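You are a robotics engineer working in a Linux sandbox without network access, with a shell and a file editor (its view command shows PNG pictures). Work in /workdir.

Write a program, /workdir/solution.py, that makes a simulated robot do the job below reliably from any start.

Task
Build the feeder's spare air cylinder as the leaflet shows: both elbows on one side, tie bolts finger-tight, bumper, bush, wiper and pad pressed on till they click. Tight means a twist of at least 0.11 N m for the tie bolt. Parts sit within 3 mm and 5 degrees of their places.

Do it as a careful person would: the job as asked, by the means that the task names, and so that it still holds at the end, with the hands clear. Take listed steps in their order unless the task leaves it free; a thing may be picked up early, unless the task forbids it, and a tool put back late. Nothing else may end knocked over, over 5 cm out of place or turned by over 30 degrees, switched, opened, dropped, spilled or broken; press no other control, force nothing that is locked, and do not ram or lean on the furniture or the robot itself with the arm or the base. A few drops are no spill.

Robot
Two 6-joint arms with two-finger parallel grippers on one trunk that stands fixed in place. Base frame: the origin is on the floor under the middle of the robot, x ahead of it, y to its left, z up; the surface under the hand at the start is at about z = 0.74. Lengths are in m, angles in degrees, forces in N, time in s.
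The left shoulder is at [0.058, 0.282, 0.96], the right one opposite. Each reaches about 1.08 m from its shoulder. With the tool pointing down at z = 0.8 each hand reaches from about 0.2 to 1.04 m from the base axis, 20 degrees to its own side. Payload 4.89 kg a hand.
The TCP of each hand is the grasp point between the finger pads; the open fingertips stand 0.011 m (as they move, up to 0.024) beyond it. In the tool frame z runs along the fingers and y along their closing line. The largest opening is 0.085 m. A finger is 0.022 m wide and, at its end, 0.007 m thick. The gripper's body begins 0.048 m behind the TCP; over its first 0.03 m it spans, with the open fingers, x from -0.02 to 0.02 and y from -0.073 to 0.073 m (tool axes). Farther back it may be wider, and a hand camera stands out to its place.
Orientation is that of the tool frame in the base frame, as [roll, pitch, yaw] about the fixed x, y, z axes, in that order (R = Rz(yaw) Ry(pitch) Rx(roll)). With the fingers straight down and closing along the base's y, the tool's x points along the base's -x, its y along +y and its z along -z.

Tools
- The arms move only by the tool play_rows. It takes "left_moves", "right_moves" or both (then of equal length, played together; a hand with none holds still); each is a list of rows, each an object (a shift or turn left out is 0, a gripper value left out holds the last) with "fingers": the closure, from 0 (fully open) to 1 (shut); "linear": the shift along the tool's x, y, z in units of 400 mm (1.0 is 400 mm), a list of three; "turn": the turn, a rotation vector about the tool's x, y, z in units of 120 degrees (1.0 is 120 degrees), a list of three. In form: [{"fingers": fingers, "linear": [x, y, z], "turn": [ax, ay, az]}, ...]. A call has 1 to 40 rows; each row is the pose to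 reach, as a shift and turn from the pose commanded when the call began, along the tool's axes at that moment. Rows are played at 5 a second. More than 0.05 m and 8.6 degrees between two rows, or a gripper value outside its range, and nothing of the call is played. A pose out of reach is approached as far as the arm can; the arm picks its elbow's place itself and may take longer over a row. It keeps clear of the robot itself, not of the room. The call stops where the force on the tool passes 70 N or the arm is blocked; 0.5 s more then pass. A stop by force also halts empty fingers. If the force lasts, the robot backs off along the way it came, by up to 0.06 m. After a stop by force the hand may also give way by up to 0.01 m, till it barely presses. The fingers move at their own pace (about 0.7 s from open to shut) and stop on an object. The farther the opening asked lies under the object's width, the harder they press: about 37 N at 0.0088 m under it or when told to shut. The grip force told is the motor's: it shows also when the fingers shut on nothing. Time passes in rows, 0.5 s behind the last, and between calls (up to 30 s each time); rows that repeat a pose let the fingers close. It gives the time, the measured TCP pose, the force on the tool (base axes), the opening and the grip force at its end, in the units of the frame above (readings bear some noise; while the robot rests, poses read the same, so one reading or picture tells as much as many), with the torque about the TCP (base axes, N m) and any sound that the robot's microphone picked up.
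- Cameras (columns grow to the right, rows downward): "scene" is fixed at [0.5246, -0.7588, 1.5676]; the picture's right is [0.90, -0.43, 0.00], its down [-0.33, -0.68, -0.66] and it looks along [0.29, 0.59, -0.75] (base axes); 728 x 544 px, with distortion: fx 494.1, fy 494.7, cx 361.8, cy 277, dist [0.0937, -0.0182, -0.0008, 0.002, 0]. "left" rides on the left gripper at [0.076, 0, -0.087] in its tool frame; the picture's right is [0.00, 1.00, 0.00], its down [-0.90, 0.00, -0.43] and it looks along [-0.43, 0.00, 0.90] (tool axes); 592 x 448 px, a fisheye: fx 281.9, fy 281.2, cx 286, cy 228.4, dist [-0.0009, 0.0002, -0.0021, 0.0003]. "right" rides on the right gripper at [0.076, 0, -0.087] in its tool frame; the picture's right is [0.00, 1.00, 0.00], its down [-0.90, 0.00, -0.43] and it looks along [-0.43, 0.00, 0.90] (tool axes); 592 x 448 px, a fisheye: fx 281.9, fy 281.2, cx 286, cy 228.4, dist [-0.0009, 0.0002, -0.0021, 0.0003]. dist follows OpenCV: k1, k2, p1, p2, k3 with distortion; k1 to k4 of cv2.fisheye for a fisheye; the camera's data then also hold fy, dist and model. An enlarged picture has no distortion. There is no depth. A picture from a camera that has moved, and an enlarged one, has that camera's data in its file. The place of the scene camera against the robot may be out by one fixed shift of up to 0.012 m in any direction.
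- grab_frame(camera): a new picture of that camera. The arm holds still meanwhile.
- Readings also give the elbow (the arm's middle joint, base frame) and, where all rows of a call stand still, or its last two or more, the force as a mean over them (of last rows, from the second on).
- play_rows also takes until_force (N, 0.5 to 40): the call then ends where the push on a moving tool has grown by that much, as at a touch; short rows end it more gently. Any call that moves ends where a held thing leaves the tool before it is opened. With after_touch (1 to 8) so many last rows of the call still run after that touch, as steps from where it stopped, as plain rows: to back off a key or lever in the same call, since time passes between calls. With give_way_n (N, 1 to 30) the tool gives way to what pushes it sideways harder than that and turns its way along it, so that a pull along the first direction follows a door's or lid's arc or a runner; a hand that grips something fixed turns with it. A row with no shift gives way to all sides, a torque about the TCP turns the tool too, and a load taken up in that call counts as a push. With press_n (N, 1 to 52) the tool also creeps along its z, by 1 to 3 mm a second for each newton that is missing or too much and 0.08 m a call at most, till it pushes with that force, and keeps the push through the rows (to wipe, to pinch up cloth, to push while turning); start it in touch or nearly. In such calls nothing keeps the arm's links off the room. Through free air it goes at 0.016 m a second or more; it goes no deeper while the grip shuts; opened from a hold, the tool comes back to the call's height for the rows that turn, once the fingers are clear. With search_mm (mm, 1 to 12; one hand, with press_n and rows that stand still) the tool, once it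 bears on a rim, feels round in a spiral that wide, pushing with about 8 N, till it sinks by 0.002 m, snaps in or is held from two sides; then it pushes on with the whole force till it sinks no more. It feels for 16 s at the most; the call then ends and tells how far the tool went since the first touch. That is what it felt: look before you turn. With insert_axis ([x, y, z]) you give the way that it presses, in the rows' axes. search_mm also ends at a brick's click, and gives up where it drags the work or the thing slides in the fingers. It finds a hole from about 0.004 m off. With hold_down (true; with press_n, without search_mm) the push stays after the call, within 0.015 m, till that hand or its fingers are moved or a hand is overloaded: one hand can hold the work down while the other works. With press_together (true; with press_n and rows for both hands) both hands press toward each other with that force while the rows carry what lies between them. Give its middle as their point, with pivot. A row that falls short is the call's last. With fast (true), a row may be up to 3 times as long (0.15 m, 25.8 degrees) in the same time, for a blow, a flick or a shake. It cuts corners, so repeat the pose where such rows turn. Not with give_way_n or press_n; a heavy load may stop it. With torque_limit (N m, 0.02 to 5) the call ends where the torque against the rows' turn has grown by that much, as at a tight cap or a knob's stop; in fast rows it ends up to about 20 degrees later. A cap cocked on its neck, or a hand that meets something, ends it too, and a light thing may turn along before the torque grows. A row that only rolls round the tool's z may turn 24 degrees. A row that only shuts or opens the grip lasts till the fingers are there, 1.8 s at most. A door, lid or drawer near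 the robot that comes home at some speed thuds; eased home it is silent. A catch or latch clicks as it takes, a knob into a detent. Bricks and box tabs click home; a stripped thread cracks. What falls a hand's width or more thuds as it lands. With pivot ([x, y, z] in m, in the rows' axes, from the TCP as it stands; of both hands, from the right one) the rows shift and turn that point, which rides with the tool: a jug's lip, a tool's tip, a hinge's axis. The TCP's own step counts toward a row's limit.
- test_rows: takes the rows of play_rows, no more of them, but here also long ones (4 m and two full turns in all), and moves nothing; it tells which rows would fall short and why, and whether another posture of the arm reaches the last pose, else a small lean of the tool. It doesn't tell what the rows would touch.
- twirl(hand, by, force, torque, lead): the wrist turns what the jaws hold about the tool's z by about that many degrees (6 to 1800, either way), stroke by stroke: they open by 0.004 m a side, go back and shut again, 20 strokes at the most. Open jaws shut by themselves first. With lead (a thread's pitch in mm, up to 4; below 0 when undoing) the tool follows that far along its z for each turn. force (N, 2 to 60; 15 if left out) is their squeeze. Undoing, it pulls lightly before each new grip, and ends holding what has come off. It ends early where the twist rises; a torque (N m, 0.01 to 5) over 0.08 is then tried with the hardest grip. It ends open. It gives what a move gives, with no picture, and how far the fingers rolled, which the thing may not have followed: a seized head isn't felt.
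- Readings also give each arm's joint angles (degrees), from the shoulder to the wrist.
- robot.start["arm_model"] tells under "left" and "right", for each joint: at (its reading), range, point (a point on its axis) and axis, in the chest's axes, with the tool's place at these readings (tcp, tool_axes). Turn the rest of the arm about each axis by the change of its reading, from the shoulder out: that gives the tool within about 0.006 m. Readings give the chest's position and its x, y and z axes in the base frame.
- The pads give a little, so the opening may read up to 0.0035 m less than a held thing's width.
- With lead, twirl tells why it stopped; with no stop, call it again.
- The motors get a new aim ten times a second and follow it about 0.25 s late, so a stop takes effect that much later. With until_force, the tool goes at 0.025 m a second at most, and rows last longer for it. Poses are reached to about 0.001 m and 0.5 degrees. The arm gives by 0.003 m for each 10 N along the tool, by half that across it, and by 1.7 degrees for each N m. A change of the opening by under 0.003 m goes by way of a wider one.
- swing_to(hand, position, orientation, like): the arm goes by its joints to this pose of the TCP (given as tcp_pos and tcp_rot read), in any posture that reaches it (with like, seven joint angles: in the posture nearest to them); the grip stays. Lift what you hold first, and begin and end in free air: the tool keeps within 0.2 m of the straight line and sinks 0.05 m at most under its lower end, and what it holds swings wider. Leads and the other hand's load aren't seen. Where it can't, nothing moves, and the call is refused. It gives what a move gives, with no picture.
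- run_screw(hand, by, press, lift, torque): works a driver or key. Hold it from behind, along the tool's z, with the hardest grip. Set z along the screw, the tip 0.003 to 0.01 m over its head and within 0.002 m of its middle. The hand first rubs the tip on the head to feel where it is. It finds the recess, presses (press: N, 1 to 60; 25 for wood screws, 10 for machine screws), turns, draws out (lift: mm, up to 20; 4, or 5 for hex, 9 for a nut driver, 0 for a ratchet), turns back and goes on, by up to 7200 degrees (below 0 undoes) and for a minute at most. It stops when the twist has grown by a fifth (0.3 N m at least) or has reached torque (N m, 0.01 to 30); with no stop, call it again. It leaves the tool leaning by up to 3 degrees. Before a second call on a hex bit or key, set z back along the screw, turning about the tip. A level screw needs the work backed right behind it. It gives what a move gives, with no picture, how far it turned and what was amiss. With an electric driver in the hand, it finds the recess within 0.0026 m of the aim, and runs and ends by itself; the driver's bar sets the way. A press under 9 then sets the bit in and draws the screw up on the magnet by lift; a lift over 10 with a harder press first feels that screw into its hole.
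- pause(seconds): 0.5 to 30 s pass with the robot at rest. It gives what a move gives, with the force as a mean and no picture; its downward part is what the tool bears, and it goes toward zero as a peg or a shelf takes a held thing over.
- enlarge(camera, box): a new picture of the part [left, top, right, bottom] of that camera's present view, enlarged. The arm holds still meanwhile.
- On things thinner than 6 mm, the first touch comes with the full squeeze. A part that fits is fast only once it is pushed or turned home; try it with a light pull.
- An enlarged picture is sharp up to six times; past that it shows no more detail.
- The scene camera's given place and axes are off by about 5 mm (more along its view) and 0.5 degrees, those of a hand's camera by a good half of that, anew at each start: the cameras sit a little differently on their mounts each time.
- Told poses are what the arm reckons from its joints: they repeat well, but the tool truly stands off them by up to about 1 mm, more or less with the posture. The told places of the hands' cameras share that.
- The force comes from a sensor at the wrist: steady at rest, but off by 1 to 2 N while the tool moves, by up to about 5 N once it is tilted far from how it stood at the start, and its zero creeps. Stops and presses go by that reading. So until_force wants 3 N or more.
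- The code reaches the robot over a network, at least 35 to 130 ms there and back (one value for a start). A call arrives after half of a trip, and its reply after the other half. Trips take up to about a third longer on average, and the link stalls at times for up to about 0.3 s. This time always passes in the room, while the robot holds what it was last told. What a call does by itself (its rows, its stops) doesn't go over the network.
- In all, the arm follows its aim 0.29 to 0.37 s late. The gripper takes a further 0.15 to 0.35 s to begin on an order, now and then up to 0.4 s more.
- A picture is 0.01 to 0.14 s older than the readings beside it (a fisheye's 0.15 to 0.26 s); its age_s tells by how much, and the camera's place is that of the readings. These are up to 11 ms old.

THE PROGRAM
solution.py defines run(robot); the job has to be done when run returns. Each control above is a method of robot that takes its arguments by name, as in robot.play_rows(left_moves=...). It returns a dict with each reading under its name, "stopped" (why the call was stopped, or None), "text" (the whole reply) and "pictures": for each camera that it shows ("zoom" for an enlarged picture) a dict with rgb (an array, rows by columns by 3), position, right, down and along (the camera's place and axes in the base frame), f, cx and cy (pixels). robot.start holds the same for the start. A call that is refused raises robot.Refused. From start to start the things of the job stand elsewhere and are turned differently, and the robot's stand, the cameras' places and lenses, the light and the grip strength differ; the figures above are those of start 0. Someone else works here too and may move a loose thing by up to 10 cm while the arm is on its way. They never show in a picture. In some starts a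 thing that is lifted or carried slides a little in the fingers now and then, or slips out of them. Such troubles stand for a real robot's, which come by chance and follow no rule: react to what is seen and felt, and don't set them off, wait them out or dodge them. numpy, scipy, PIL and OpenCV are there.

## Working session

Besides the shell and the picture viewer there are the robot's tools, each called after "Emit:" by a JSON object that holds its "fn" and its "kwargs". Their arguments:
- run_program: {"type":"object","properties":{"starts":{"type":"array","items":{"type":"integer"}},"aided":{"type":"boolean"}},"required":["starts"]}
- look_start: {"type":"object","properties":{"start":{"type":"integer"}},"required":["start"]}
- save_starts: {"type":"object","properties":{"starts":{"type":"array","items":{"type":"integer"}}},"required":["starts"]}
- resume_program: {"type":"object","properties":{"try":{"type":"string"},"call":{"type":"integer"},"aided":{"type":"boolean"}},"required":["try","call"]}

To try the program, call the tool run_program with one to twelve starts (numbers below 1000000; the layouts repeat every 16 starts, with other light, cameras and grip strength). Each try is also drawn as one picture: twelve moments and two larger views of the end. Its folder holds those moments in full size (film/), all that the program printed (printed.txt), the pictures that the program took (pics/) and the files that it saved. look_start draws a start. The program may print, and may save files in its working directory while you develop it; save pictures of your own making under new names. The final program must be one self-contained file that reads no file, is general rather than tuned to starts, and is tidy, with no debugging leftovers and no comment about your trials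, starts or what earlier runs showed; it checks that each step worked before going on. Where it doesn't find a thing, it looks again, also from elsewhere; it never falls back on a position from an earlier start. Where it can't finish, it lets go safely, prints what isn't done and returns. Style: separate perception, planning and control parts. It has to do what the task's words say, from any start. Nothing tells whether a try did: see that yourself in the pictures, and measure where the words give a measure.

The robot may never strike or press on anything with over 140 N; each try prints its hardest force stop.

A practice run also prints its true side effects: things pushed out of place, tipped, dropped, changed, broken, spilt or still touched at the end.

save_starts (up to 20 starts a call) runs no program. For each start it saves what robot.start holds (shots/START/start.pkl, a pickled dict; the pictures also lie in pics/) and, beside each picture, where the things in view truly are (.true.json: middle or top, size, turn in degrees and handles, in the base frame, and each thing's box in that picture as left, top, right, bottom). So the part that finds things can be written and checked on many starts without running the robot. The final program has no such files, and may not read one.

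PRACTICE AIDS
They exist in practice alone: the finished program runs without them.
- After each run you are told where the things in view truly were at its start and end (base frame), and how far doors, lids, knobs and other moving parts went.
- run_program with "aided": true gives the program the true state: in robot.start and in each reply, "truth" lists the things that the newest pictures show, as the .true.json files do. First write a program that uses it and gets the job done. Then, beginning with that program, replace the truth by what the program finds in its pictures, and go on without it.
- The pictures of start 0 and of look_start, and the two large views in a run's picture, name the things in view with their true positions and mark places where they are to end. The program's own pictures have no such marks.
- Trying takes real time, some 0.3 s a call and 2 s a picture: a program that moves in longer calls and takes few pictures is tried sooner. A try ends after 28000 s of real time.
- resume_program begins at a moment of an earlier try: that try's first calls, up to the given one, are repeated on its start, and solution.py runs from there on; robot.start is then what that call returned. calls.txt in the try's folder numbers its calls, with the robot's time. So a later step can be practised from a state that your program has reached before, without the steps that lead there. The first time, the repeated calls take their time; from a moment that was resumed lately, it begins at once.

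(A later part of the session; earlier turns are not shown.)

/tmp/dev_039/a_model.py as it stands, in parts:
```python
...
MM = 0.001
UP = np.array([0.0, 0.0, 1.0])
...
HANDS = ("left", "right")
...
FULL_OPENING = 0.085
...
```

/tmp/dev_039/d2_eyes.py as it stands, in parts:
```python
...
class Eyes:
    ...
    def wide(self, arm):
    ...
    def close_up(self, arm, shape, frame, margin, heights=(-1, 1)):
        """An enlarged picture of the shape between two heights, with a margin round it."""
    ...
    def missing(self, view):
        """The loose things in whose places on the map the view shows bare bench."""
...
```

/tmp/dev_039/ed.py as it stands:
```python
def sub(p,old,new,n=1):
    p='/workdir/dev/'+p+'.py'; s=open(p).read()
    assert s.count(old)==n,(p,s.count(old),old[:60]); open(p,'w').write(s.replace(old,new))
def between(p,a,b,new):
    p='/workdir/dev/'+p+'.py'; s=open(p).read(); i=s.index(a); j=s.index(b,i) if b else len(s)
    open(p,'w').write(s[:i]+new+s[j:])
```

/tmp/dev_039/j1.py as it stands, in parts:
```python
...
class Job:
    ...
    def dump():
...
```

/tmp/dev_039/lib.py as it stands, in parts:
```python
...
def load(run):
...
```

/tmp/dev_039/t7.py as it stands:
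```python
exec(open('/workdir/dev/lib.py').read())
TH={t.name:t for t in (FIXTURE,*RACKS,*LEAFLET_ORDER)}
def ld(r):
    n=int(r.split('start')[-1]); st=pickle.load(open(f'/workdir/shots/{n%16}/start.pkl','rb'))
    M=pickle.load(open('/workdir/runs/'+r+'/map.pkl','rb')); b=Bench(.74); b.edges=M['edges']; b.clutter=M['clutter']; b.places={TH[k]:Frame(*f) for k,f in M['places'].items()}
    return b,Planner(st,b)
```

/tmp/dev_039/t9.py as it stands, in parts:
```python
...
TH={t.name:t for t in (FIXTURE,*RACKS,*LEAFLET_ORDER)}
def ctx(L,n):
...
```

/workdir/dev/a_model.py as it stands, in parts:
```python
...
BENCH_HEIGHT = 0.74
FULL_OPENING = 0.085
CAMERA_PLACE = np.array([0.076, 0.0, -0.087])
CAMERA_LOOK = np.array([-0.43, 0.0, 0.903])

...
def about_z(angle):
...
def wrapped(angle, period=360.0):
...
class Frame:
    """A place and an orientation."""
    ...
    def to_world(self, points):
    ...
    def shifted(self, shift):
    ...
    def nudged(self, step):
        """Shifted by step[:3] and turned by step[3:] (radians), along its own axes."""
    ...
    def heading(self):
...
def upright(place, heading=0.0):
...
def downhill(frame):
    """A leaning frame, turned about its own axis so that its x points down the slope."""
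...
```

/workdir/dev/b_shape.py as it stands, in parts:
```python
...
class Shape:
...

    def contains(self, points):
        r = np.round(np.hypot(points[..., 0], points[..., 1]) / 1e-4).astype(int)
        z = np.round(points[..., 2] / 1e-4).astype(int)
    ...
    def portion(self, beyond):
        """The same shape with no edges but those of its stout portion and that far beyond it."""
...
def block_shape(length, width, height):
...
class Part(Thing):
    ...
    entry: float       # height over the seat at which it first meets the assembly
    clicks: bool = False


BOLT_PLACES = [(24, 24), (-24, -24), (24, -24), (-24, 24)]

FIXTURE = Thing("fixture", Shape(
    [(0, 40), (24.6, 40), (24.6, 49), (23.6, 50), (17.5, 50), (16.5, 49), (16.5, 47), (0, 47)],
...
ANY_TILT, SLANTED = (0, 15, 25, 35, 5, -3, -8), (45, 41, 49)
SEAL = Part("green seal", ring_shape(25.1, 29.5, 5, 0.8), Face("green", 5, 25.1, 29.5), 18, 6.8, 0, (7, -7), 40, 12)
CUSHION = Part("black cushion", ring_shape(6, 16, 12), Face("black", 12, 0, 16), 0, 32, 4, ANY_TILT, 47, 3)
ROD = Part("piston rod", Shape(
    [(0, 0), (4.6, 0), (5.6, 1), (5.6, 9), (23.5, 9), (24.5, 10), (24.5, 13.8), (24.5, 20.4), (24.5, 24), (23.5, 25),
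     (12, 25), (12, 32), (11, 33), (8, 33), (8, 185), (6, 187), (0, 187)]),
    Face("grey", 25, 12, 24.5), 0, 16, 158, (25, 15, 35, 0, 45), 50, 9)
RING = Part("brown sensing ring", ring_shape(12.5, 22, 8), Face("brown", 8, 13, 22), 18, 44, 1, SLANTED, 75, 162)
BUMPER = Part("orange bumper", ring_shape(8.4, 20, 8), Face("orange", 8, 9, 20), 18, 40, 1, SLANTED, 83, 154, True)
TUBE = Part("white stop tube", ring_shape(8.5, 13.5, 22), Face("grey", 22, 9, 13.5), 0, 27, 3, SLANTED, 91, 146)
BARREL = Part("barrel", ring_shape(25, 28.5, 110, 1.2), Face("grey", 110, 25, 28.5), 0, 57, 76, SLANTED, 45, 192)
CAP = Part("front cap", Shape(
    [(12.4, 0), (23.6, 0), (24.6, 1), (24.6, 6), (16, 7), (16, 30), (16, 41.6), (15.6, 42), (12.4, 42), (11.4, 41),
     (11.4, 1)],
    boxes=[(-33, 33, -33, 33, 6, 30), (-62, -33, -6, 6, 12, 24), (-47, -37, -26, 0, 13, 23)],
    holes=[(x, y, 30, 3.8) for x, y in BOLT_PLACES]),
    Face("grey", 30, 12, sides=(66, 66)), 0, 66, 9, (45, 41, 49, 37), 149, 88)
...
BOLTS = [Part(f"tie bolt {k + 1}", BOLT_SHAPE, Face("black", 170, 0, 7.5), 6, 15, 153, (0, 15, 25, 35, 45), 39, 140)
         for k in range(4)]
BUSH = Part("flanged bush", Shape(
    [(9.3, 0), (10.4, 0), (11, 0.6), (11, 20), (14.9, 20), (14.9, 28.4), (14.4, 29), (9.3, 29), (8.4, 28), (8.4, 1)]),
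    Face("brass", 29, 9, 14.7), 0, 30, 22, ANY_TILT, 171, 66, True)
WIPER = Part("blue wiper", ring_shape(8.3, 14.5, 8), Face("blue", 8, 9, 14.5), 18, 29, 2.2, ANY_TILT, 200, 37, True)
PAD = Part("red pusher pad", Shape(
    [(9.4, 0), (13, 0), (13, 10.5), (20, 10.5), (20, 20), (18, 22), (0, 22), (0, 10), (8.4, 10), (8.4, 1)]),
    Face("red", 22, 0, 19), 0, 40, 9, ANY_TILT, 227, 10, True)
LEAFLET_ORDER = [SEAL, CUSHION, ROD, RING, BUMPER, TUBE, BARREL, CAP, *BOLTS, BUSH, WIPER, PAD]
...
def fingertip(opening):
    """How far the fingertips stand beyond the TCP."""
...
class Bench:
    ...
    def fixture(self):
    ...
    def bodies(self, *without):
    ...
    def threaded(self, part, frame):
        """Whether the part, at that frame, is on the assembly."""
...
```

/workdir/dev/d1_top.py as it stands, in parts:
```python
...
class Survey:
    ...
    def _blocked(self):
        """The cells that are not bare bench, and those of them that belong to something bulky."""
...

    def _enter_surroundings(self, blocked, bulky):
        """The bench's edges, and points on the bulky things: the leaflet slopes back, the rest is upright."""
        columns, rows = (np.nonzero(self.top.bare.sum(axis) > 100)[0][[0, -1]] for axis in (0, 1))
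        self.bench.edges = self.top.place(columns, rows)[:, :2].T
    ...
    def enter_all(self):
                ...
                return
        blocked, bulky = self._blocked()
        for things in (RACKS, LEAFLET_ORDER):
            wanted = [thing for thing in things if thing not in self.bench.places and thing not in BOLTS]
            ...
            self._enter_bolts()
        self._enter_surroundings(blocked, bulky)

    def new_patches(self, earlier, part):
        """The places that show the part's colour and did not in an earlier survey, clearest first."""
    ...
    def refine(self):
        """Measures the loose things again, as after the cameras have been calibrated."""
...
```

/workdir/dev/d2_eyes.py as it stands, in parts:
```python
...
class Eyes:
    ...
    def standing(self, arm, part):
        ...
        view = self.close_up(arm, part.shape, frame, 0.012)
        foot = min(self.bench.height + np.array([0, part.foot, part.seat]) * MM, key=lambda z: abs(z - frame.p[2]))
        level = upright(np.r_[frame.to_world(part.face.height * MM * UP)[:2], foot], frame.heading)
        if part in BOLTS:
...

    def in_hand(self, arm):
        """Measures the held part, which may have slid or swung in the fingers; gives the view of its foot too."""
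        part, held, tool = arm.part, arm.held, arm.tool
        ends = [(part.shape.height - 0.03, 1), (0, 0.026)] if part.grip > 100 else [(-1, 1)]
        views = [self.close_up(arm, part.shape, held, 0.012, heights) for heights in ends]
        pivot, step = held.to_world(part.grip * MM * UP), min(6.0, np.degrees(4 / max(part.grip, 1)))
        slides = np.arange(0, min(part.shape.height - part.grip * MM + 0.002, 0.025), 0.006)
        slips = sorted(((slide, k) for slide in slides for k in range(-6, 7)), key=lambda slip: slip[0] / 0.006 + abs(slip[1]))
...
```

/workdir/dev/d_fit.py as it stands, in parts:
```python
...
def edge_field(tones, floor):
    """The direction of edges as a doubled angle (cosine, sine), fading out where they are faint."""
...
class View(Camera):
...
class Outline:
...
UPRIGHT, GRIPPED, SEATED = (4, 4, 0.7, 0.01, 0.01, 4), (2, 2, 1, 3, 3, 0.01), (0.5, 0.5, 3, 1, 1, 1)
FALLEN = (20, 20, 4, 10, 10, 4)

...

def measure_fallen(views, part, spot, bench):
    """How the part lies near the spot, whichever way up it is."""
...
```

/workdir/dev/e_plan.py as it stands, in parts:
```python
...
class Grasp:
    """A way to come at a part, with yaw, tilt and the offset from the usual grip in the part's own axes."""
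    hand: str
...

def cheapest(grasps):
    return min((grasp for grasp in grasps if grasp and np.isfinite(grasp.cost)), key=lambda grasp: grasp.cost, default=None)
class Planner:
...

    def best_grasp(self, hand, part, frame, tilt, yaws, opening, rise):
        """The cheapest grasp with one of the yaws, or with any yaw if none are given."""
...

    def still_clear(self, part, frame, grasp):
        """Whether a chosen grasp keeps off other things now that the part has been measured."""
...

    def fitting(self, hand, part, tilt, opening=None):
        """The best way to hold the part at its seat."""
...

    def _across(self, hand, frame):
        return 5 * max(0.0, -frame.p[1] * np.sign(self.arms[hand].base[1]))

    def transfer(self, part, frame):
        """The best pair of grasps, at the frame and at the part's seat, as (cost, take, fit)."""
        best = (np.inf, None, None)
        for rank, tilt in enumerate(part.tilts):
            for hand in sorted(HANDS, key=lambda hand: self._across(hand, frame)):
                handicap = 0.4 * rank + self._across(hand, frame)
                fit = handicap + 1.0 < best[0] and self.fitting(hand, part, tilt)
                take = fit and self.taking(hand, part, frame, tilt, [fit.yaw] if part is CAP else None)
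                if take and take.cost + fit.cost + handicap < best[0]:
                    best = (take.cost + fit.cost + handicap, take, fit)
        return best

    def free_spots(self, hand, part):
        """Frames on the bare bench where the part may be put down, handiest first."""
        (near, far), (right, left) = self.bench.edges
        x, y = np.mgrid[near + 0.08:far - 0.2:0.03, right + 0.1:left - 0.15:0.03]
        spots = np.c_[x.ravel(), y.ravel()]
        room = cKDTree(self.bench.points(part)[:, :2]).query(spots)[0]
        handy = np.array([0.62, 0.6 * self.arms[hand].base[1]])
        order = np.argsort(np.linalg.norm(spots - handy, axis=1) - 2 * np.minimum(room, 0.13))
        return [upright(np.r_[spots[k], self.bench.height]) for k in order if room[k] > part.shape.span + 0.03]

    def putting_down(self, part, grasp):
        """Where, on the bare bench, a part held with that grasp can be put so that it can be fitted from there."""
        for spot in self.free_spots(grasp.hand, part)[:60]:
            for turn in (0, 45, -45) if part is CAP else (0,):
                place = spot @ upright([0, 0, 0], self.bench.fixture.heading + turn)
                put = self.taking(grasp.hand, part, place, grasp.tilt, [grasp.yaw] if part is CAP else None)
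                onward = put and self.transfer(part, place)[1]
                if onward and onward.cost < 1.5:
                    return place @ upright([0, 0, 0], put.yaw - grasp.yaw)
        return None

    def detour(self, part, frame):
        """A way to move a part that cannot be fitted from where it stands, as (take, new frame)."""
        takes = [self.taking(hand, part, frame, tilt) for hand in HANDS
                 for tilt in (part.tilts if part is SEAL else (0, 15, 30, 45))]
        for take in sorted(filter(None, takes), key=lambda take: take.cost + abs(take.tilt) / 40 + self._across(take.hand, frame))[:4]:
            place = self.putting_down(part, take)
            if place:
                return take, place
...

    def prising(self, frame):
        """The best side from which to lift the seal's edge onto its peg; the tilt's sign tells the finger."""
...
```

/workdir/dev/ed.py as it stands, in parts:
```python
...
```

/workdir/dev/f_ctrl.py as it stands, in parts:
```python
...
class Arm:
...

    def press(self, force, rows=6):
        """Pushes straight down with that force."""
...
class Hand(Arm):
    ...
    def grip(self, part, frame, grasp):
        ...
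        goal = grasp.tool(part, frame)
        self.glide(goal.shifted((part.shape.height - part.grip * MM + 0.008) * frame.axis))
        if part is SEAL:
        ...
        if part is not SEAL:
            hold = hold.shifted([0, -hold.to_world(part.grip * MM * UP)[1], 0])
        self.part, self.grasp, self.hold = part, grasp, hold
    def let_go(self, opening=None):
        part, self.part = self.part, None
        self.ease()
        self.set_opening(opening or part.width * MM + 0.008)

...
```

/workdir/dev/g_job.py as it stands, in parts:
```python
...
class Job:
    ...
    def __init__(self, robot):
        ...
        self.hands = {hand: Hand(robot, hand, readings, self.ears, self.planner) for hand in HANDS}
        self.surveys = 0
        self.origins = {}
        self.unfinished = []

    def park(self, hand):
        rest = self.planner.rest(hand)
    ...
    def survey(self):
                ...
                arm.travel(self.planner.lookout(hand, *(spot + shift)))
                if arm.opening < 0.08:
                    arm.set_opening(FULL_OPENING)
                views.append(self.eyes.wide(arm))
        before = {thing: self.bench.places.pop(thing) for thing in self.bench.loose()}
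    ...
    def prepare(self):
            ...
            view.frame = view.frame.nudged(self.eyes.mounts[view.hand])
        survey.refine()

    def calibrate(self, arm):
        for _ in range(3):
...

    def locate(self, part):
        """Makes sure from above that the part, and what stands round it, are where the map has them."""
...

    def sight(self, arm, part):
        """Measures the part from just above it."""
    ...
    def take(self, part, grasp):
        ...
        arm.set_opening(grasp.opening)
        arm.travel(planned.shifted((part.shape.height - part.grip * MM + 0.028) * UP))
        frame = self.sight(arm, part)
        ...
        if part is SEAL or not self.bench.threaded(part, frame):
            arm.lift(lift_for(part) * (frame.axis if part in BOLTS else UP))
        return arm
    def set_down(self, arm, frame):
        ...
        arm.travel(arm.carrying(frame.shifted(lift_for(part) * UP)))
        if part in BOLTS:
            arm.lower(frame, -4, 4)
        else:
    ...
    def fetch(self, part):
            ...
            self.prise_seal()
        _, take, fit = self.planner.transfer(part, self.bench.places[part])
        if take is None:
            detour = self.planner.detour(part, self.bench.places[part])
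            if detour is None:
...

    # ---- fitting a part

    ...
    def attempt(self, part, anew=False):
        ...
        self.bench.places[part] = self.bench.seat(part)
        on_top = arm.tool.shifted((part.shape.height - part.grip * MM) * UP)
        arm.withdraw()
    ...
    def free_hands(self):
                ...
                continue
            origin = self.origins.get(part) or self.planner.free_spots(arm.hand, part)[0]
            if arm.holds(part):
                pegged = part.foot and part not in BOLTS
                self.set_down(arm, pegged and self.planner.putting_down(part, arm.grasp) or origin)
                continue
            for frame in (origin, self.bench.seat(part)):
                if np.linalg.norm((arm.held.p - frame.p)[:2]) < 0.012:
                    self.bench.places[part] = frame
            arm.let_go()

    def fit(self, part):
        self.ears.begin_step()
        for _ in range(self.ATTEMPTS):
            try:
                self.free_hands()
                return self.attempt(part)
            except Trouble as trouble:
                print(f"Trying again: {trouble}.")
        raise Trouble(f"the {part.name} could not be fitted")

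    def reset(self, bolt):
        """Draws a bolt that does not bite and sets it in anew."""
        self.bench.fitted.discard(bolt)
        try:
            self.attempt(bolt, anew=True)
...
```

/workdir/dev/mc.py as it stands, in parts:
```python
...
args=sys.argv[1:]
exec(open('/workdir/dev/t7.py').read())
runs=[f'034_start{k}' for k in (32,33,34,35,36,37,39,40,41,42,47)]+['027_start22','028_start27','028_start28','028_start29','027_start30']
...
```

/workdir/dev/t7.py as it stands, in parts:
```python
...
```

```bash
cd /workdir/dev && export OMP_NUM_THREADS=1; pkill -f f2.py; tail -n +3 /tmp/a.txt; echo; tail -n +4 /tmp/b.txt; cat > f3.py <<'E'
exec(open('/workdir/dev/fl.py').read())
sel=sys.argv[1:]
WRONG={CUSHION:BOLTS[0],BOLTS[0]:CUSHION,ROD:TUBE,BARREL:TUBE,BUMPER:BUSH}
for run in RUNS:
    if run[-2:] not in sel: continue
    L,C=cases(run); R=[]
    a,b=surveys(run,L,C[0][2][0])
    for part,t,ns in C:
        if part in (WIPER,RING) or (part is TUBE and t['tilt']%180==0): continue
        S=b.new_patches(a,part); off=abs(part.shape.heart[2]-part.shape.height/2)*np.sin(np.radians(t['tilt']))
        S=sorted(S,key=lambda s:abs(np.linalg.norm((s-t['centre'])[:2])-off))
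        S=[s for s in S if abs(np.linalg.norm((s-t['centre'])[:2])-off)<.018] or ([np.r_[t['centre'][:2],.74+part.shape.radius]+[.006,.005,0]] if off<.02 else [])
        if not S: continue
        V=[ctx(L,n)[0] for n in ns]
        B=copy(b.bench); B.places={k:f for k,f in B.places.items() if k in BOLTS or k not in [c[0] for c in C]}
        for p in [part]*(part not in (CUSHION,BUMPER) or t['tilt']%180>0)+([WRONG[part]] if part in WRONG and len(R)%2 else []):
            others=B.bodies(p); F=[]
            for frame in rough_fits(V,p,S[0],others):
                for beyond in (0.015, 0.02, 0.06, 1.0):
                    s=measure(V,p.shape.portion(beyond),[frame],FALLEN,0.002,others); frame=s.frame
                F.append((frame.p,frame.R,s.support,s.detail))
            R.append((p.name,part.name,t,ns,S[0],F))
    pickle.dump(R,open(f'/tmp/f3_{run[-2:]}.pkl','wb'))
E
(python3 f3.py 21 22 23 24 > /tmp/a.txt 2>&1 &  python3 f3.py 19 20 26 31 > /tmp/b.txt 2>&1 &) ; sleep 570; ls /tmp/f3*
```

```text
23 cushion 0 >0 e1 0.80/0.76 14s | 23 rod 96 >44 e73 0.32/0.24 29s | 23 tube 90 >90 e1 0.93/0.82 14s | 23 bush 180 >180 e1 0.79/0.74 23s | 23 pad 90 >90 e1 0.70/0.69 20s | 
/tmp/f3_19.pkl
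/tmp/f3_20.pkl
/tmp/f3_21.pkl
/tmp/f3_22.pkl
/tmp/f3_23.pkl
/tmp/f3_24.pkl
/tmp/f3_26.pkl
/tmp/f3_31.pkl
```

```bash
cd /workdir/dev && export OMP_NUM_THREADS=1; cat > f4.py <<'E'
exec(open('/workdir/dev/fl.py').read())
def agreement(views,fields,shape,frame,others):
    tot,cnt=0,0
    for v,f in zip(views,fields):
        o=Outline(v,shape,frame,others)
        if len(o):
            px,nm=o.drawn(frame); d=o.doubled(nm)
            tot+=(v.sample(f,px)*d).sum(); cnt+=np.linalg.norm(d,axis=1).sum()
    return tot/(cnt+100)
for f in sorted(glob.glob('/tmp/f3_*.pkl')):
    run='040_start'+f[-6:-4]; L,C=cases(run); out=[]
    for p,name,t,ns,spot,F in pickle.load(open(f,'rb')):
        part=TH[p]; V=[ctx(L,n)[0] for n in ns]; B=ctx(L,ns[0])[1]; B.places={k:f for k,f in B.places.items() if k in BOLTS or k not in [c[0] for c in C]}
        fields=[edge_field(v.tones,3) for v in V]; good,bad=[0],[0]
        for P,R,su,de in F:
            fr=Frame(P,R)
            if fr.to_world(part.shape.skin)[:,2].min()<.737: continue
            e=np.linalg.norm(fr.to_world(part.shape.height/2*UP)-t['centre'])*1000
            ok=p==name and e<4 and min(abs(fr.lean-t['tilt']),abs(180-fr.lean-t['tilt']) if part.shape.reversible else 99)<3
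            (good if ok else bad).append(agreement(V,fields,part.shape,fr,B.bodies(part)))
        out.append(f"{short(part)}{t['tilt'] if p==name else '@'+short(TH[name])} {max(good):.2f}/{max(bad):.2f}")
    print(run[-2:],' | '.join(out),flush=True)
E
python3 f4.py
```

```text
19 cushion90 0.56/0.00 | tube90 0.55/0.21 | barrel90 0.65/0.00 | bumper35 0.62/0.26 | bush@bumper 0.00/0.18 | bush180 0.54/0.00 | pad90 0.52/0.24 | bolt88 0.47/0.34 | cushion@bolt 0.00/0.00 | bolt107 0.42/0.33 | cushion@bolt 0.00/0.00
20 bush79 0.44/0.13 | bolt90 0.49/0.39 | cushion@bolt 0.00/0.14
21 rod88 0.53/0.32 | bush@bumper 0.00/0.00 | bush79 0.43/0.00 | pad180 0.58/0.00 | bolt89 0.00/0.24 | bolt93 0.43/0.00 | cushion@bolt 0.00/0.00
22 rod96 0.56/0.28 | bush79 0.46/0.00 | bolt94 0.44/0.38 | bolt88 0.45/0.41 | cushion@bolt 0.00/0.00
23 rod96 0.00/0.10 | tube90 0.59/0.20 | bush180 0.49/0.34 | pad90 0.51/0.20 | bolt88 0.39/0.00 | bolt88 0.38/0.26 | cushion@bolt 0.00/0.00
24 bush79 0.46/0.00 | bolt88 0.48/0.35 | cushion@bolt 0.00/0.00 | bolt88 0.43/0.27 | cushion@bolt 0.00/0.00
26 tube90 0.60/0.17 | barrel90 0.67/0.00 | tube@barrel 0.00/0.08 | bumper24 0.61/0.33 | bush@bumper 0.00/0.12 | bush180 0.54/0.00 | pad180 0.43/0.00 | bolt96 0.40/0.33 | cushion@bolt 0.00/0.17 | bolt99 0.43/0.20 | cushion@bolt 0.00/0.17
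31 bush79 0.49/0.17 | bolt88 0.38/0.25 | cushion@bolt 0.00/0.14
```

```bash
cd /workdir/dev && export OMP_NUM_THREADS=1; cp -r /workdir/dev /tmp/dev_pre_fall; python3 - <<'E'
exec(open('/workdir/dev/ed.py').read())
# ---------------- perception
between('d_fit','def measure_fallen(',None,'''def agreement(views, shape, frame, others):
    """How well the edges in the views run along the outline of the shape at that frame; about 0 by chance."""
    total, weight = 0.0, 100.0
    for outline in filter(len, (Outline(view, shape, frame, others) for view in views)):
        pixels, normals = outline.drawn(frame)
        total += (outline.view.sample(edge_field(outline.view.tones, 3), pixels) * outline.doubled(normals)).sum()
        weight += np.linalg.norm(outline.doubled(normals), axis=1).sum()
    return total / weight


def measure_fallen(views, part, spot, bench):
    """The frame at which the part lies near the spot, whichever way up; None if it is not there."""
    others, best = bench.bodies(part), (0.3, None)
    for frame in rough_fits(views, part, spot, others):
        for beyond in (0.015, 0.02, 0.06, 1.0):
            frame = measure(views, part.shape.portion(beyond), [frame], FALLEN, 0.002, others).frame
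        if part.shape.levels(frame)[0] > bench.height - 3 * MM:
            best = max(best, (agreement(views, part.shape, frame, others), frame), key=lambda found: found[0])
    frame = best[1]
    if frame and part.shape.reversible and frame.lean > 90:
        frame = frame.nudged([0, 0, part.shape.height, np.pi, 0, 0])
    if frame and frame.lean < 3:
        return upright(frame.p, frame.heading)
    return frame if part is CAP else frame and downhill(frame)
''')
sub('d_fit','FALLEN = (20, 20, 4, 10, 10, 4)','FALLEN, LYING = (20, 20, 4, 10, 10, 4), (0.7, 4, 4, 3, 0.01, 0.01)')
sub('b_shape','''    def contains(self, points):
        r = np.round(''','''    def levels(self, frame):
        """The heights of its lowest and highest points at that frame."""
        heights = frame.to_world(self.skin)[:, 2]
        return heights.min(), heights.max()

    def contains(self, points):
        r = np.round(''')
sub('a_model','''FULL_OPENING = 0.085
''','''FULL_OPENING = 0.085
TOPPLED, OVERTURNED = 40, 150      # a thing that leans more than this lies on its side, or upside down
''')
sub('d1_top','''    def _enter_surroundings(self, blocked, bulky):
        """The bench's edges, and points on the bulky things: the leaflet slopes back, the rest is upright."""
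''','''    def enter_surroundings(self):
        """The bench's edges, and points on the bulky things: the leaflet slopes back, the rest is upright."""
        blocked, bulky = self._blocked()
''')
sub('d1_top','''        blocked, bulky = self._blocked()
        for things in''','''        _, bulky = self._blocked()
        for things in''')
sub('d1_top','self._enter_surroundings(blocked, bulky)','self.enter_surroundings()')
sub('d2_eyes','''        foot = min(self.bench.height + np.array([0, part.foot, part.seat]) * MM, key=lambda z: abs(z - frame.p[2]))
''','''        if frame.lean > TOPPLED:
            return measure([view], part.shape, [frame], UPRIGHT if frame.lean > OVERTURNED else LYING, 0.008, others)
        foot = min(self.bench.height + np.array([0, part.foot, part.seat]) * MM, key=lambda z: abs(z - frame.p[2]))
        if abs(foot - frame.p[2]) > 3 * MM and frame.lean < 4 and not self.bench.threaded(part, frame):
            foot = frame.p[2]
''')
sub('d2_eyes','''    def in_hand(self, arm):''','''    def around(self, arm, part, spot):
        """An enlarged picture that shows the part, however it lies, if it is near the spot."""
        ball = block_shape(*[2 * part.shape.bulk / MM] * 3)
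        return self.close_up(arm, ball, upright(spot - part.shape.bulk * UP), 0.012 + 0.3 * part.shape.height)

    def in_hand(self, arm):''')
sub('d2_eyes','''        ends = [(part.shape.height - 0.03, 1), (0, 0.026)] if part.grip > 100 else [(-1, 1)]
''','''        grip = part.grip * MM + arm.grasp.offset[2]
        ends = [(grip - 0.01, grip + 0.03), (0, 0.026)] if part.slender else [(-1, 1)]
''')
sub('d2_eyes','''held.to_world(part.grip * MM * UP), min(6.0, np.degrees(4 / max(part.grip, 1)))
        slides = np.arange(0, min(part.shape.height - part.grip * MM + 0.002, 0.025), 0.006)''','''held.to_world(grip * UP), min(6.0, np.degrees(0.004 / max(grip, MM)))
        slides = np.arange(0, min(part.shape.height - grip + 0.002, 0.025), 0.006)''')
sub('b_shape','''    clicks: bool = False
''','''    clicks: bool = False

    @property
    def slender(self):
        return self.shape.height > 5 * self.shape.radius
''')
# ---------------- planning
between('e_plan','''    """A way to come at a part, with yaw''','def cheapest(','''    """A way to come at a part: yaw and tilt in its own axes, and the offset from the usual grip, turned by yaw."""
    hand: str
    yaw: float
    tilt: float
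    opening: float
    cost: float = 0.0
    offset: tuple = (0.0, 0.0, 0.0)

    def tool(self, part, frame):
        return tool_for(part, frame @ upright([0, 0, 0], self.yaw) @ upright(self.offset), 0, self.tilt)

    def raised(self, frame, height):
        """The same grasp of a part at that frame, with the hand higher."""
        return replace(self, offset=tuple(self.offset + max(height, 0.0) * (frame.R @ about_z(self.yaw))[2]))


def tip_level(part, tool):
    """The height of the fingers' lowest corner when they are shut on the part."""
    return tool.p[2] + fingertip(part.width * MM - 0.001) * tool.R[2, 2] - 0.011 * abs(tool.R[2, 0])


def overlap(part, frame, tool):
    """How far the fingers reach below the top of the part."""
    return part.shape.levels(frame)[1] - tip_level(part, tool)


def waist_grasp(hand, part, tilt):
    """A grasp with the ends of the pads on the part's axis, and with a level closing line if the part leans."""
    waist = 0.07 if part is ROD else min((part.grip + 15.6) * MM, part.shape.height - 0.006)
    pads = tool_for(part, upright([0, 0, 0]), 0, tilt).to_world((fingertip(part.width * MM) - 0.011) * UP)
    return Grasp(hand, 180 * (tilt < 0), tilt, part.width * MM + 0.011, offset=tuple(waist * UP - pads))


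def resting(part, spot, heading, lean):
    """The frame of a part that lies on the spot, leaning towards the heading."""
    turn = Rotation.from_euler("ZY", [heading, lean], degrees=True).as_matrix()
    frame = Frame(spot - turn[:, 2] * part.shape.height / 2, turn)
    return frame.shifted((spot[2] - part.shape.levels(frame)[0]) * UP)


''')
between('e_plan','    def best_grasp(','    def still_clear(','''    def best_yaw(self, part, frame, grasp, yaws, rise):
        """The grasp turned to the cheapest of the yaws, or of all yaws if none are given."""
        def best_of(choices):
            return cheapest(replace(turned, cost=grasp.cost + self.column_cost(grasp.hand, turned.tool(part, frame), grasp.opening, points, rise))
                            for turned in (replace(grasp, yaw=yaw) for yaw in choices))

        points = self.obstacles(grasp.hand, part)
        best = best_of(yaws or self.YAWS)
        if not yaws and (best is None or best.cost > grasp.cost + 1.5):
            best = cheapest([best, best_of(self.YAWS + 5), best_of(self.YAWS + 10)])
        return best

    def taking(self, hand, part, frame, tilt, yaws=None):
        """The best way to take the part from that frame."""
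        if part is SEAL:
            high_side = [-90 * np.sign(tilt)] if frame.lean > 4 else yaws
            return self.best_yaw(part, frame.shifted(0.004 * UP), Grasp(hand, 0, tilt, 0.018), high_side, lift_for(part))
        if part is CAP:
            yaws = yaws or [0, 180]
        best = self.best_yaw(part, frame, Grasp(hand, 0, tilt, part.width * MM + 0.014), yaws, lift_for(part))
        higher = 0.006 if part is ROD else min(0.006, 0.25 * (part.face.height - part.grip) * MM)
        for offset in [(0, 0, higher)] + [(-0.009, 0, 0), (-0.009, 0, higher), (-0.016, 0, higher)] * (part is CAP):
            if best is None or best.cost > 2.5:
                cramped = Grasp(hand, 0, tilt, part.width * MM + 0.008, 1.0, offset)
                best = cheapest([best, self.best_yaw(part, frame, cramped, yaws, lift_for(part))])
        return best

    def picking_up(self, hand, part, frame, tilt, lean):
        """The best way to take a fallen part so that it can be put on the bench with that lean."""
        grasp = waist_grasp(hand, part, tilt)
        for place in (frame, resting(part, self.bench.height * UP, 0, lean)):
            grasp = grasp.raised(place, self.bench.height + 0.002 - tip_level(part, grasp.tool(part, place)))
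        yaws = [grasp.yaw] if frame.lean < OVERTURNED else [0, 180] if part is CAP else None
        spare = frame.to_world(part.grip * MM * UP)[2] - tip_level(part, grasp.tool(part, frame)) - 0.003
        for height in np.arange(0, max(spare, MM) if frame.lean < OVERTURNED else MM, 0.002):
            best = self.best_yaw(part, frame, grasp.raised(frame, height), yaws, lift_for(part))
            if best:
                return replace(best, cost=best.cost + self._across(hand, frame))
        return None

''')
between('e_plan','    def fitting(','    def _across(','''    def fitting(self, hand, part, tilt, **changes):
        """The best way to hold the part at its seat; changes apply to the usual grasp."""
        seat = self.bench.seat(part).shifted((0.014 if part is SEAL else 0.003) * UP)
        yaws = [yaw for yaw in ([0, 180] if part is CAP else self.YAWS) if abs(wrapped(yaw + seat.heading)) < 110]
        grasp = replace(Grasp(hand, 0, tilt, part.width * MM + 0.007), **changes)
        return self.best_yaw(part, seat, grasp, yaws, part.entry * MM + HOVER)

    def regripping(self, part, above):
        """The best way to grip a fitted part again, past one that sits above it."""
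        def shuts_freely(grasp):
            tool = grasp.tool(part, self.bench.seat(part))
            return self.clearance(grasp.hand, tool, part.width * MM, self.obstacles(grasp.hand, part))[1] > 0.004

        opening = max(part.width, above.width) * MM + 0.01
        grasps = [self.fitting(hand, part, tilt, opening=opening) for hand in HANDS for tilt in {*part.tilts, *SLANTED}]
        return cheapest(grasp for grasp in grasps if grasp and shuts_freely(grasp))

''')
between('e_plan','    def transfer(','    def prising(','''    def transfer(self, part, frame):
        """The best pair of grasps, at the frame and at the part's seat, as (cost, take, fit)."""
        best = (np.inf, None, None)
        if frame.lean > TOPPLED:
            for take in filter(None, (self.picking_up(hand, part, frame, 45, 0) for hand in HANDS if part.slender)):
                fit = self.fitting(take.hand, part, take.tilt, offset=take.offset)
                if fit and take.cost + fit.cost < best[0]:
                    best = (take.cost + fit.cost, take, fit)
            return best
        for rank, tilt in enumerate(part.tilts):
            for hand in sorted(HANDS, key=lambda hand: self._across(hand, frame)):
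                handicap = 0.4 * rank + self._across(hand, frame)
                fit = handicap + 1.0 < best[0] and self.fitting(hand, part, tilt)
                take = fit and self.taking(hand, part, frame, tilt, [fit.yaw] if part is CAP else None)
                if take and take.cost + fit.cost + handicap < best[0]:
                    best = (take.cost + fit.cost + handicap, take, fit)
        return best

    def free_spots(self, hand, part, lean=0):
        """Places on the bare bench where the part may be put down, handiest first."""
        (near, far), (right, left) = self.bench.edges
        x, y = np.mgrid[near + 0.08:far - 0.2:0.03, right + 0.1:left - 0.15:0.03]
        spots = np.c_[x.ravel(), y.ravel()]
        room = cKDTree(self.bench.points(part)[:, :2]).query(spots)[0]
        handy = np.array([0.62, 0.6 * self.arms[hand].base[1]])
        order = np.argsort(np.linalg.norm(spots - handy, axis=1) - 2 * np.minimum(room, 0.13))
        needed = np.hypot(part.shape.span, part.shape.height / 2 * (lean == 90)) + 0.03
        return [np.r_[spots[k], self.bench.height] for k in order if room[k] > needed]

    def _handy(self, part, place):
        """Whether there is room to go on with a part that has been put down there."""
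        if place.lean > TOPPLED and not part.slender:
            onward = cheapest(self.picking_up(hand, part, place, place.lean - 45, place.lean - 90) for hand in HANDS)
        else:
            onward = self.transfer(part, place)[1]
        return onward is not None and onward.cost < (2.5 if place.lean > TOPPLED else 1.5)

    def putting_down(self, part, grasp, lean=0):
        """Where, on the bare bench, a part held with that grasp can be put with that lean."""
        headings = self.YAWS[::2] if lean == 90 else self.bench.fixture.heading + np.array([0, 45, -45] if part is CAP else [0])
        yaws = [180 * (grasp.tilt < 0)] if lean == 90 else [grasp.yaw] if part is CAP else None
        for spot in self.free_spots(grasp.hand, part, lean)[:60]:
            places = [resting(part, spot, heading, lean) for heading in headings]
            puts = [self.best_yaw(part, place.shifted(0.004 * UP * (part is SEAL)), grasp, yaws, lift_for(part)) for place in places]
            for put, place in sorted((pair for pair in zip(puts, places) if pair[0]), key=lambda pair: pair[0].cost):
                if self._handy(part, place):
                    return place @ upright([0, 0, 0], put.yaw - grasp.yaw)
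        return None

    def detour(self, part, frame):
        """A way to move a part that cannot be fitted from where it is, as (take, new frame).

        A fallen part is turned upright by quarter turns, and first moved as it lies if there is no room for that.
        """
        for lean in range(90 * (part.slender and frame.lean > TOPPLED), int(frame.lean) + 50, 90):
            takes = [self.picking_up(hand, part, frame, tilt, lean) for hand in HANDS for tilt in range(-135, 181, 45)
                     if frame.lean > 12 and part is not SEAL and max(abs(abs(tilt) - frame.lean), abs(abs(tilt) - lean)) < 65]
            for hand in HANDS if frame.lean < TOPPLED else ():
                for take in filter(None, (self.taking(hand, part, frame, tilt) for tilt in (part.tilts if part is SEAL else (0, 15, 30, 45)))):
                    takes.append(replace(take, cost=take.cost + abs(take.tilt) / 40 + self._across(hand, frame)))
            for take in sorted(filter(None, takes), key=lambda take: take.cost)[:4]:
                place = self.putting_down(part, take, lean)
                if place:
                    return take, place
        return None

''')
# ---------------- control
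sub('f_ctrl','''        self.glide(goal.shifted((part.shape.height - part.grip * MM + 0.008) * frame.axis))''','''        self.glide(goal.shifted((overlap(part, frame, goal) + 0.008) * (frame.axis if frame.lean < 12 else UP)))''')
sub('f_ctrl','''hold.to_world(part.grip * MM * UP)[1], 0])''','''hold.to_world((part.grip * MM + grasp.offset[2]) * UP)[1], 0])''')
sub('f_ctrl','''        part = self.part
        self.let_go()
        self.rise(part.shape.height - part.grip * MM + 0.022)''','''        height = overlap(self.part, self.held, self.tool)
        self.let_go()
        self.rise(height + 0.022)''')
# ---------------- job
sub('g_job','''        self.surveys = 0
        self.origins = {}
''','''        self.surveys = 0
        self.first_survey = None
        self.origins = {}
        self.strays = set()
''')
sub('g_job','''        survey.refine()
''','''        survey.refine()
        self.first_survey = survey
''')
between('g_job','    def locate(','    def sight(','''    def examine(self, part, spot):
        """Looks at a spot from all sides, and maps the part if it lies there; tells whether it does."""
        arm, views = self.use("left" if spot[1] > 0 else "right"), []
        for pose in list(self.planner.viewpoints(arm.hand, spot)):
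            arm.travel(pose)
            arm.open_wide()
            views.append(self.eyes.around(arm, part, spot))
        self.bench.places.pop(part, None)
        frame = measure_fallen(views, part, spot, self.bench)
        if frame:
            self.bench.places[part] = frame
        return frame is not None

    def search(self, part, survey):
        """Looks for a part that may have fallen: where the survey hints at it, then on the assembly."""
        hints = [[frame.to_world(part.shape.heart)] if frame else [] for frame in (self.bench.places.get(part), self.origins.get(part))]
        if any(self.examine(part, spot) for spot in hints[0] + survey.new_patches(self.first_survey, part) + hints[1]):
            survey.enter_surroundings()
            return
        sighting = self.search_seat(self.use("right"), part)
        if sighting.support < 0.7 or not self.bench.threaded(part, sighting.frame):
            raise Trouble(f"the {part.name} was not found")
        self.bench.places[part] = sighting.frame

    def locate(self, part):
        """Makes sure from above that the part, and what stands round it, are where the map has them."""
        if part in self.bench.places and part not in self.strays:
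            x, y, _ = self.bench.places[part].p
            arm = self.use("left" if y > 0 else "right")
            arm.travel(self.planner.lookout(arm.hand, x - 0.02, y))
            gone = self.eyes.missing(self.eyes.wide(arm))
            if not gone:
                return
            for thing in gone:
                del self.bench.places[thing]
        survey = self.survey()
        if part not in self.bench.places or (part in self.strays and part not in BOLTS):
            self.search(part, survey)

''')
sub('g_job','''                if arm.opening < 0.08:
                    arm.set_opening(FULL_OPENING)
''','''                arm.open_wide()
''')
sub('f_ctrl','''    def press(self, force''','''    def open_wide(self):
        if self.opening < FULL_OPENING - 0.005:
            self.set_opening(FULL_OPENING)

    def press(self, force''')
sub('g_job','''        arm.travel(planned.shifted((part.shape.height - part.grip * MM + 0.028) * UP))''','''        arm.travel(planned.shifted((overlap(part, self.bench.places[part], planned) + 0.028) * UP))''')
sub('g_job','''(frame.axis if part in BOLTS else UP))''','''(frame.axis if part in BOLTS and frame.lean < TOPPLED else UP))''')
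sub('g_job','''        if part in BOLTS:
            arm.lower(frame, -4, 4)''','''        if part in BOLTS and frame.lean < TOPPLED:
            arm.lower(frame, -4, 4)''')
between('g_job','''        _, take, fit = self.planner.transfer(part, self.bench.places[part])
        if take is None:
            detour''','    # ---- fitting a part','''        for _ in range(5):
            _, take, fit = self.planner.transfer(part, self.bench.places[part])
            if take:
                return self.take(part, take), self.bench.seat(part) @ upright([0, 0, 0], fit.yaw - take.yaw)
            take, place = self.planner.detour(part, self.bench.places[part]) or (None, None)
            if take is None:
                break
            self.set_down(self.take(part, take), place)
            if place.lean > TOPPLED and not self.examine(part, place.to_world(part.shape.heart)):
                raise Trouble(f"the {part.name} did not stay where it was put")
        raise Trouble(f"there is no room to take the {part.name}")

''')
sub('g_job','''        on_top = arm.tool.shifted((part.shape.height - part.grip * MM) * UP)''','''        on_top = arm.tool.shifted(overlap(part, arm.held, arm.tool) * UP)''')
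between('g_job','''            origin = self.origins.get(part) or self''','    def reset(','''            if arm.holds(part):
                origin = self.origins.get(part) or upright(self.planner.free_spots(arm.hand, part)[0])
                pegged = part.foot and part not in BOLTS
                self.set_down(arm, pegged and self.planner.putting_down(part, arm.grasp) or origin)
                continue
            self.strays.add(part)
            if np.linalg.norm((arm.held.p - self.bench.seat(part).p)[:2]) < 0.012:
                self.bench.places[part] = self.bench.seat(part)
            arm.let_go()

    def fit(self, part):
        self.ears.begin_step()
        for attempt in range(self.ATTEMPTS):
            if attempt == 3:
                self.strays.add(part)
            try:
                self.free_hands()
                return self.attempt(part)
            except Trouble as trouble:
                print(f"Trying again: {trouble}.")
        raise Trouble(f"the {part.name} could not be fitted")

''')
E
cat > f5.py <<'E'
# planner on random fallen poses
exec(open('/workdir/dev/t7.py').read())
rng=np.random.default_rng(int(sys.argv[1])); T=time.time(); runs=sorted(r.split('/')[-1] for r in glob.glob('/workdir/runs/039_*'))
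CASES=[(BOLTS[0],88),(BOLTS[1],88),(BOLTS[2],88),(BOLTS[3],88),(ROD,96),(TUBE,90),(BARREL,90),(CUSHION,90),(BUSH,79),(BUSH,180),(PAD,90),(PAD,180),(PAD,56),(CAP,180),(WIPER,90),(RING,0),(BUMPER,0)]
from collections import defaultdict
S=defaultdict(list)
while time.time()-T<float(sys.argv[2]):
  for part,lean in CASES:
    r=runs[rng.integers(len(runs))]; b,P=ld(r)
    for p in LEAFLET_ORDER[:LEAFLET_ORDER.index(part)]: b.places[p]=b.seat(p); b.fitted.add(p)
    tree=cKDTree(b.points(part)[:,:2])
    while 1:
        f=resting(part,np.array([rng.uniform(.45,1.03),rng.uniform(-.5,.45),.74]),rng.uniform(0,360),lean)
        if tree.query(f.to_world(part.shape.skin)[:,:2])[0].min()>.005: break
    t0=time.time(); path=''; p0=f.p
    for k in range(5):
        b.places[part]=f
        c,take,fit=P.transfer(part,f)
        if take: path+='ok'; break
        d=P.detour(part,f)
        if not d: path+=f'FAIL({r[-2:]} {p0[0]:.2f},{p0[1]:.2f})'; break
        f=d[1] if d[1].lean<3 or part is CAP else downhill(d[1]); path+=f'{f.lean:.0f}>'
    S[part.name,lean].append(path+(f'[{time.time()-t0:.0f}s]' if time.time()-t0>8 else ''))
for k,v in S.items(): print(k,' '.join(v))
E
python3 f5.py 0 100
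```

```text
('tie bolt 1', 88) 90>ok ok FAIL(44 1.01,0.46) FAIL(54 0.76,-0.44) 90>ok
('tie bolt 2', 88) ok 90>ok ok ok ok
('tie bolt 3', 88) 90>ok 90>ok ok FAIL(50 0.82,0.12) 90>ok
('tie bolt 4', 88) ok FAIL(55 1.00,-0.38) ok FAIL(58 0.97,0.38) ok
('piston rod', 96) ok FAIL(50 0.82,-0.38) ok ok ok
('white stop tube', 90) 0>ok FAIL(48 0.88,-0.01) 0>ok 90>0>ok FAIL(57 0.72,-0.24)
('barrel', 90) 90>0>ok 0>ok 0>ok 90>0>ok 90>0>ok
('black cushion', 90) 0>ok 0>ok 0>ok FAIL(46 0.97,-0.18) 0>ok
('flanged bush', 79) 90>0>ok 0>ok 0>ok FAIL(57 0.94,0.05) 0>ok
('flanged bush', 180) 90>0>ok 90>0>ok FAIL(55 0.90,-0.04) 90>0>ok 90>0>ok
('red pusher pad', 90) 0>ok 0>ok 0>ok 90>0>ok FAIL(55 0.97,-0.46)
('red pusher pad', 180) 90>0>ok 90>0>ok 90>0>ok 90>0>ok 90>0>ok
('red pusher pad', 56) 0>ok 90>0>ok 0>ok 0>ok 0>ok
('front cap', 180) 90>FAIL(45 0.81,0.45) 90>0>ok 90>FAIL(54 0.88,0.31) 90>FAIL(48 0.56,0.40) 90>FAIL(46 0.58,-0.43)
('blue wiper', 90) FAIL(44 0.89,-0.03) 90>0>ok 90>0>ok 90>0>ok 0>ok
('brown sensing ring', 0) ok ok ok ok ok
('orange bumper', 0) 0>ok ok ok 0>ok[10s] ok
```

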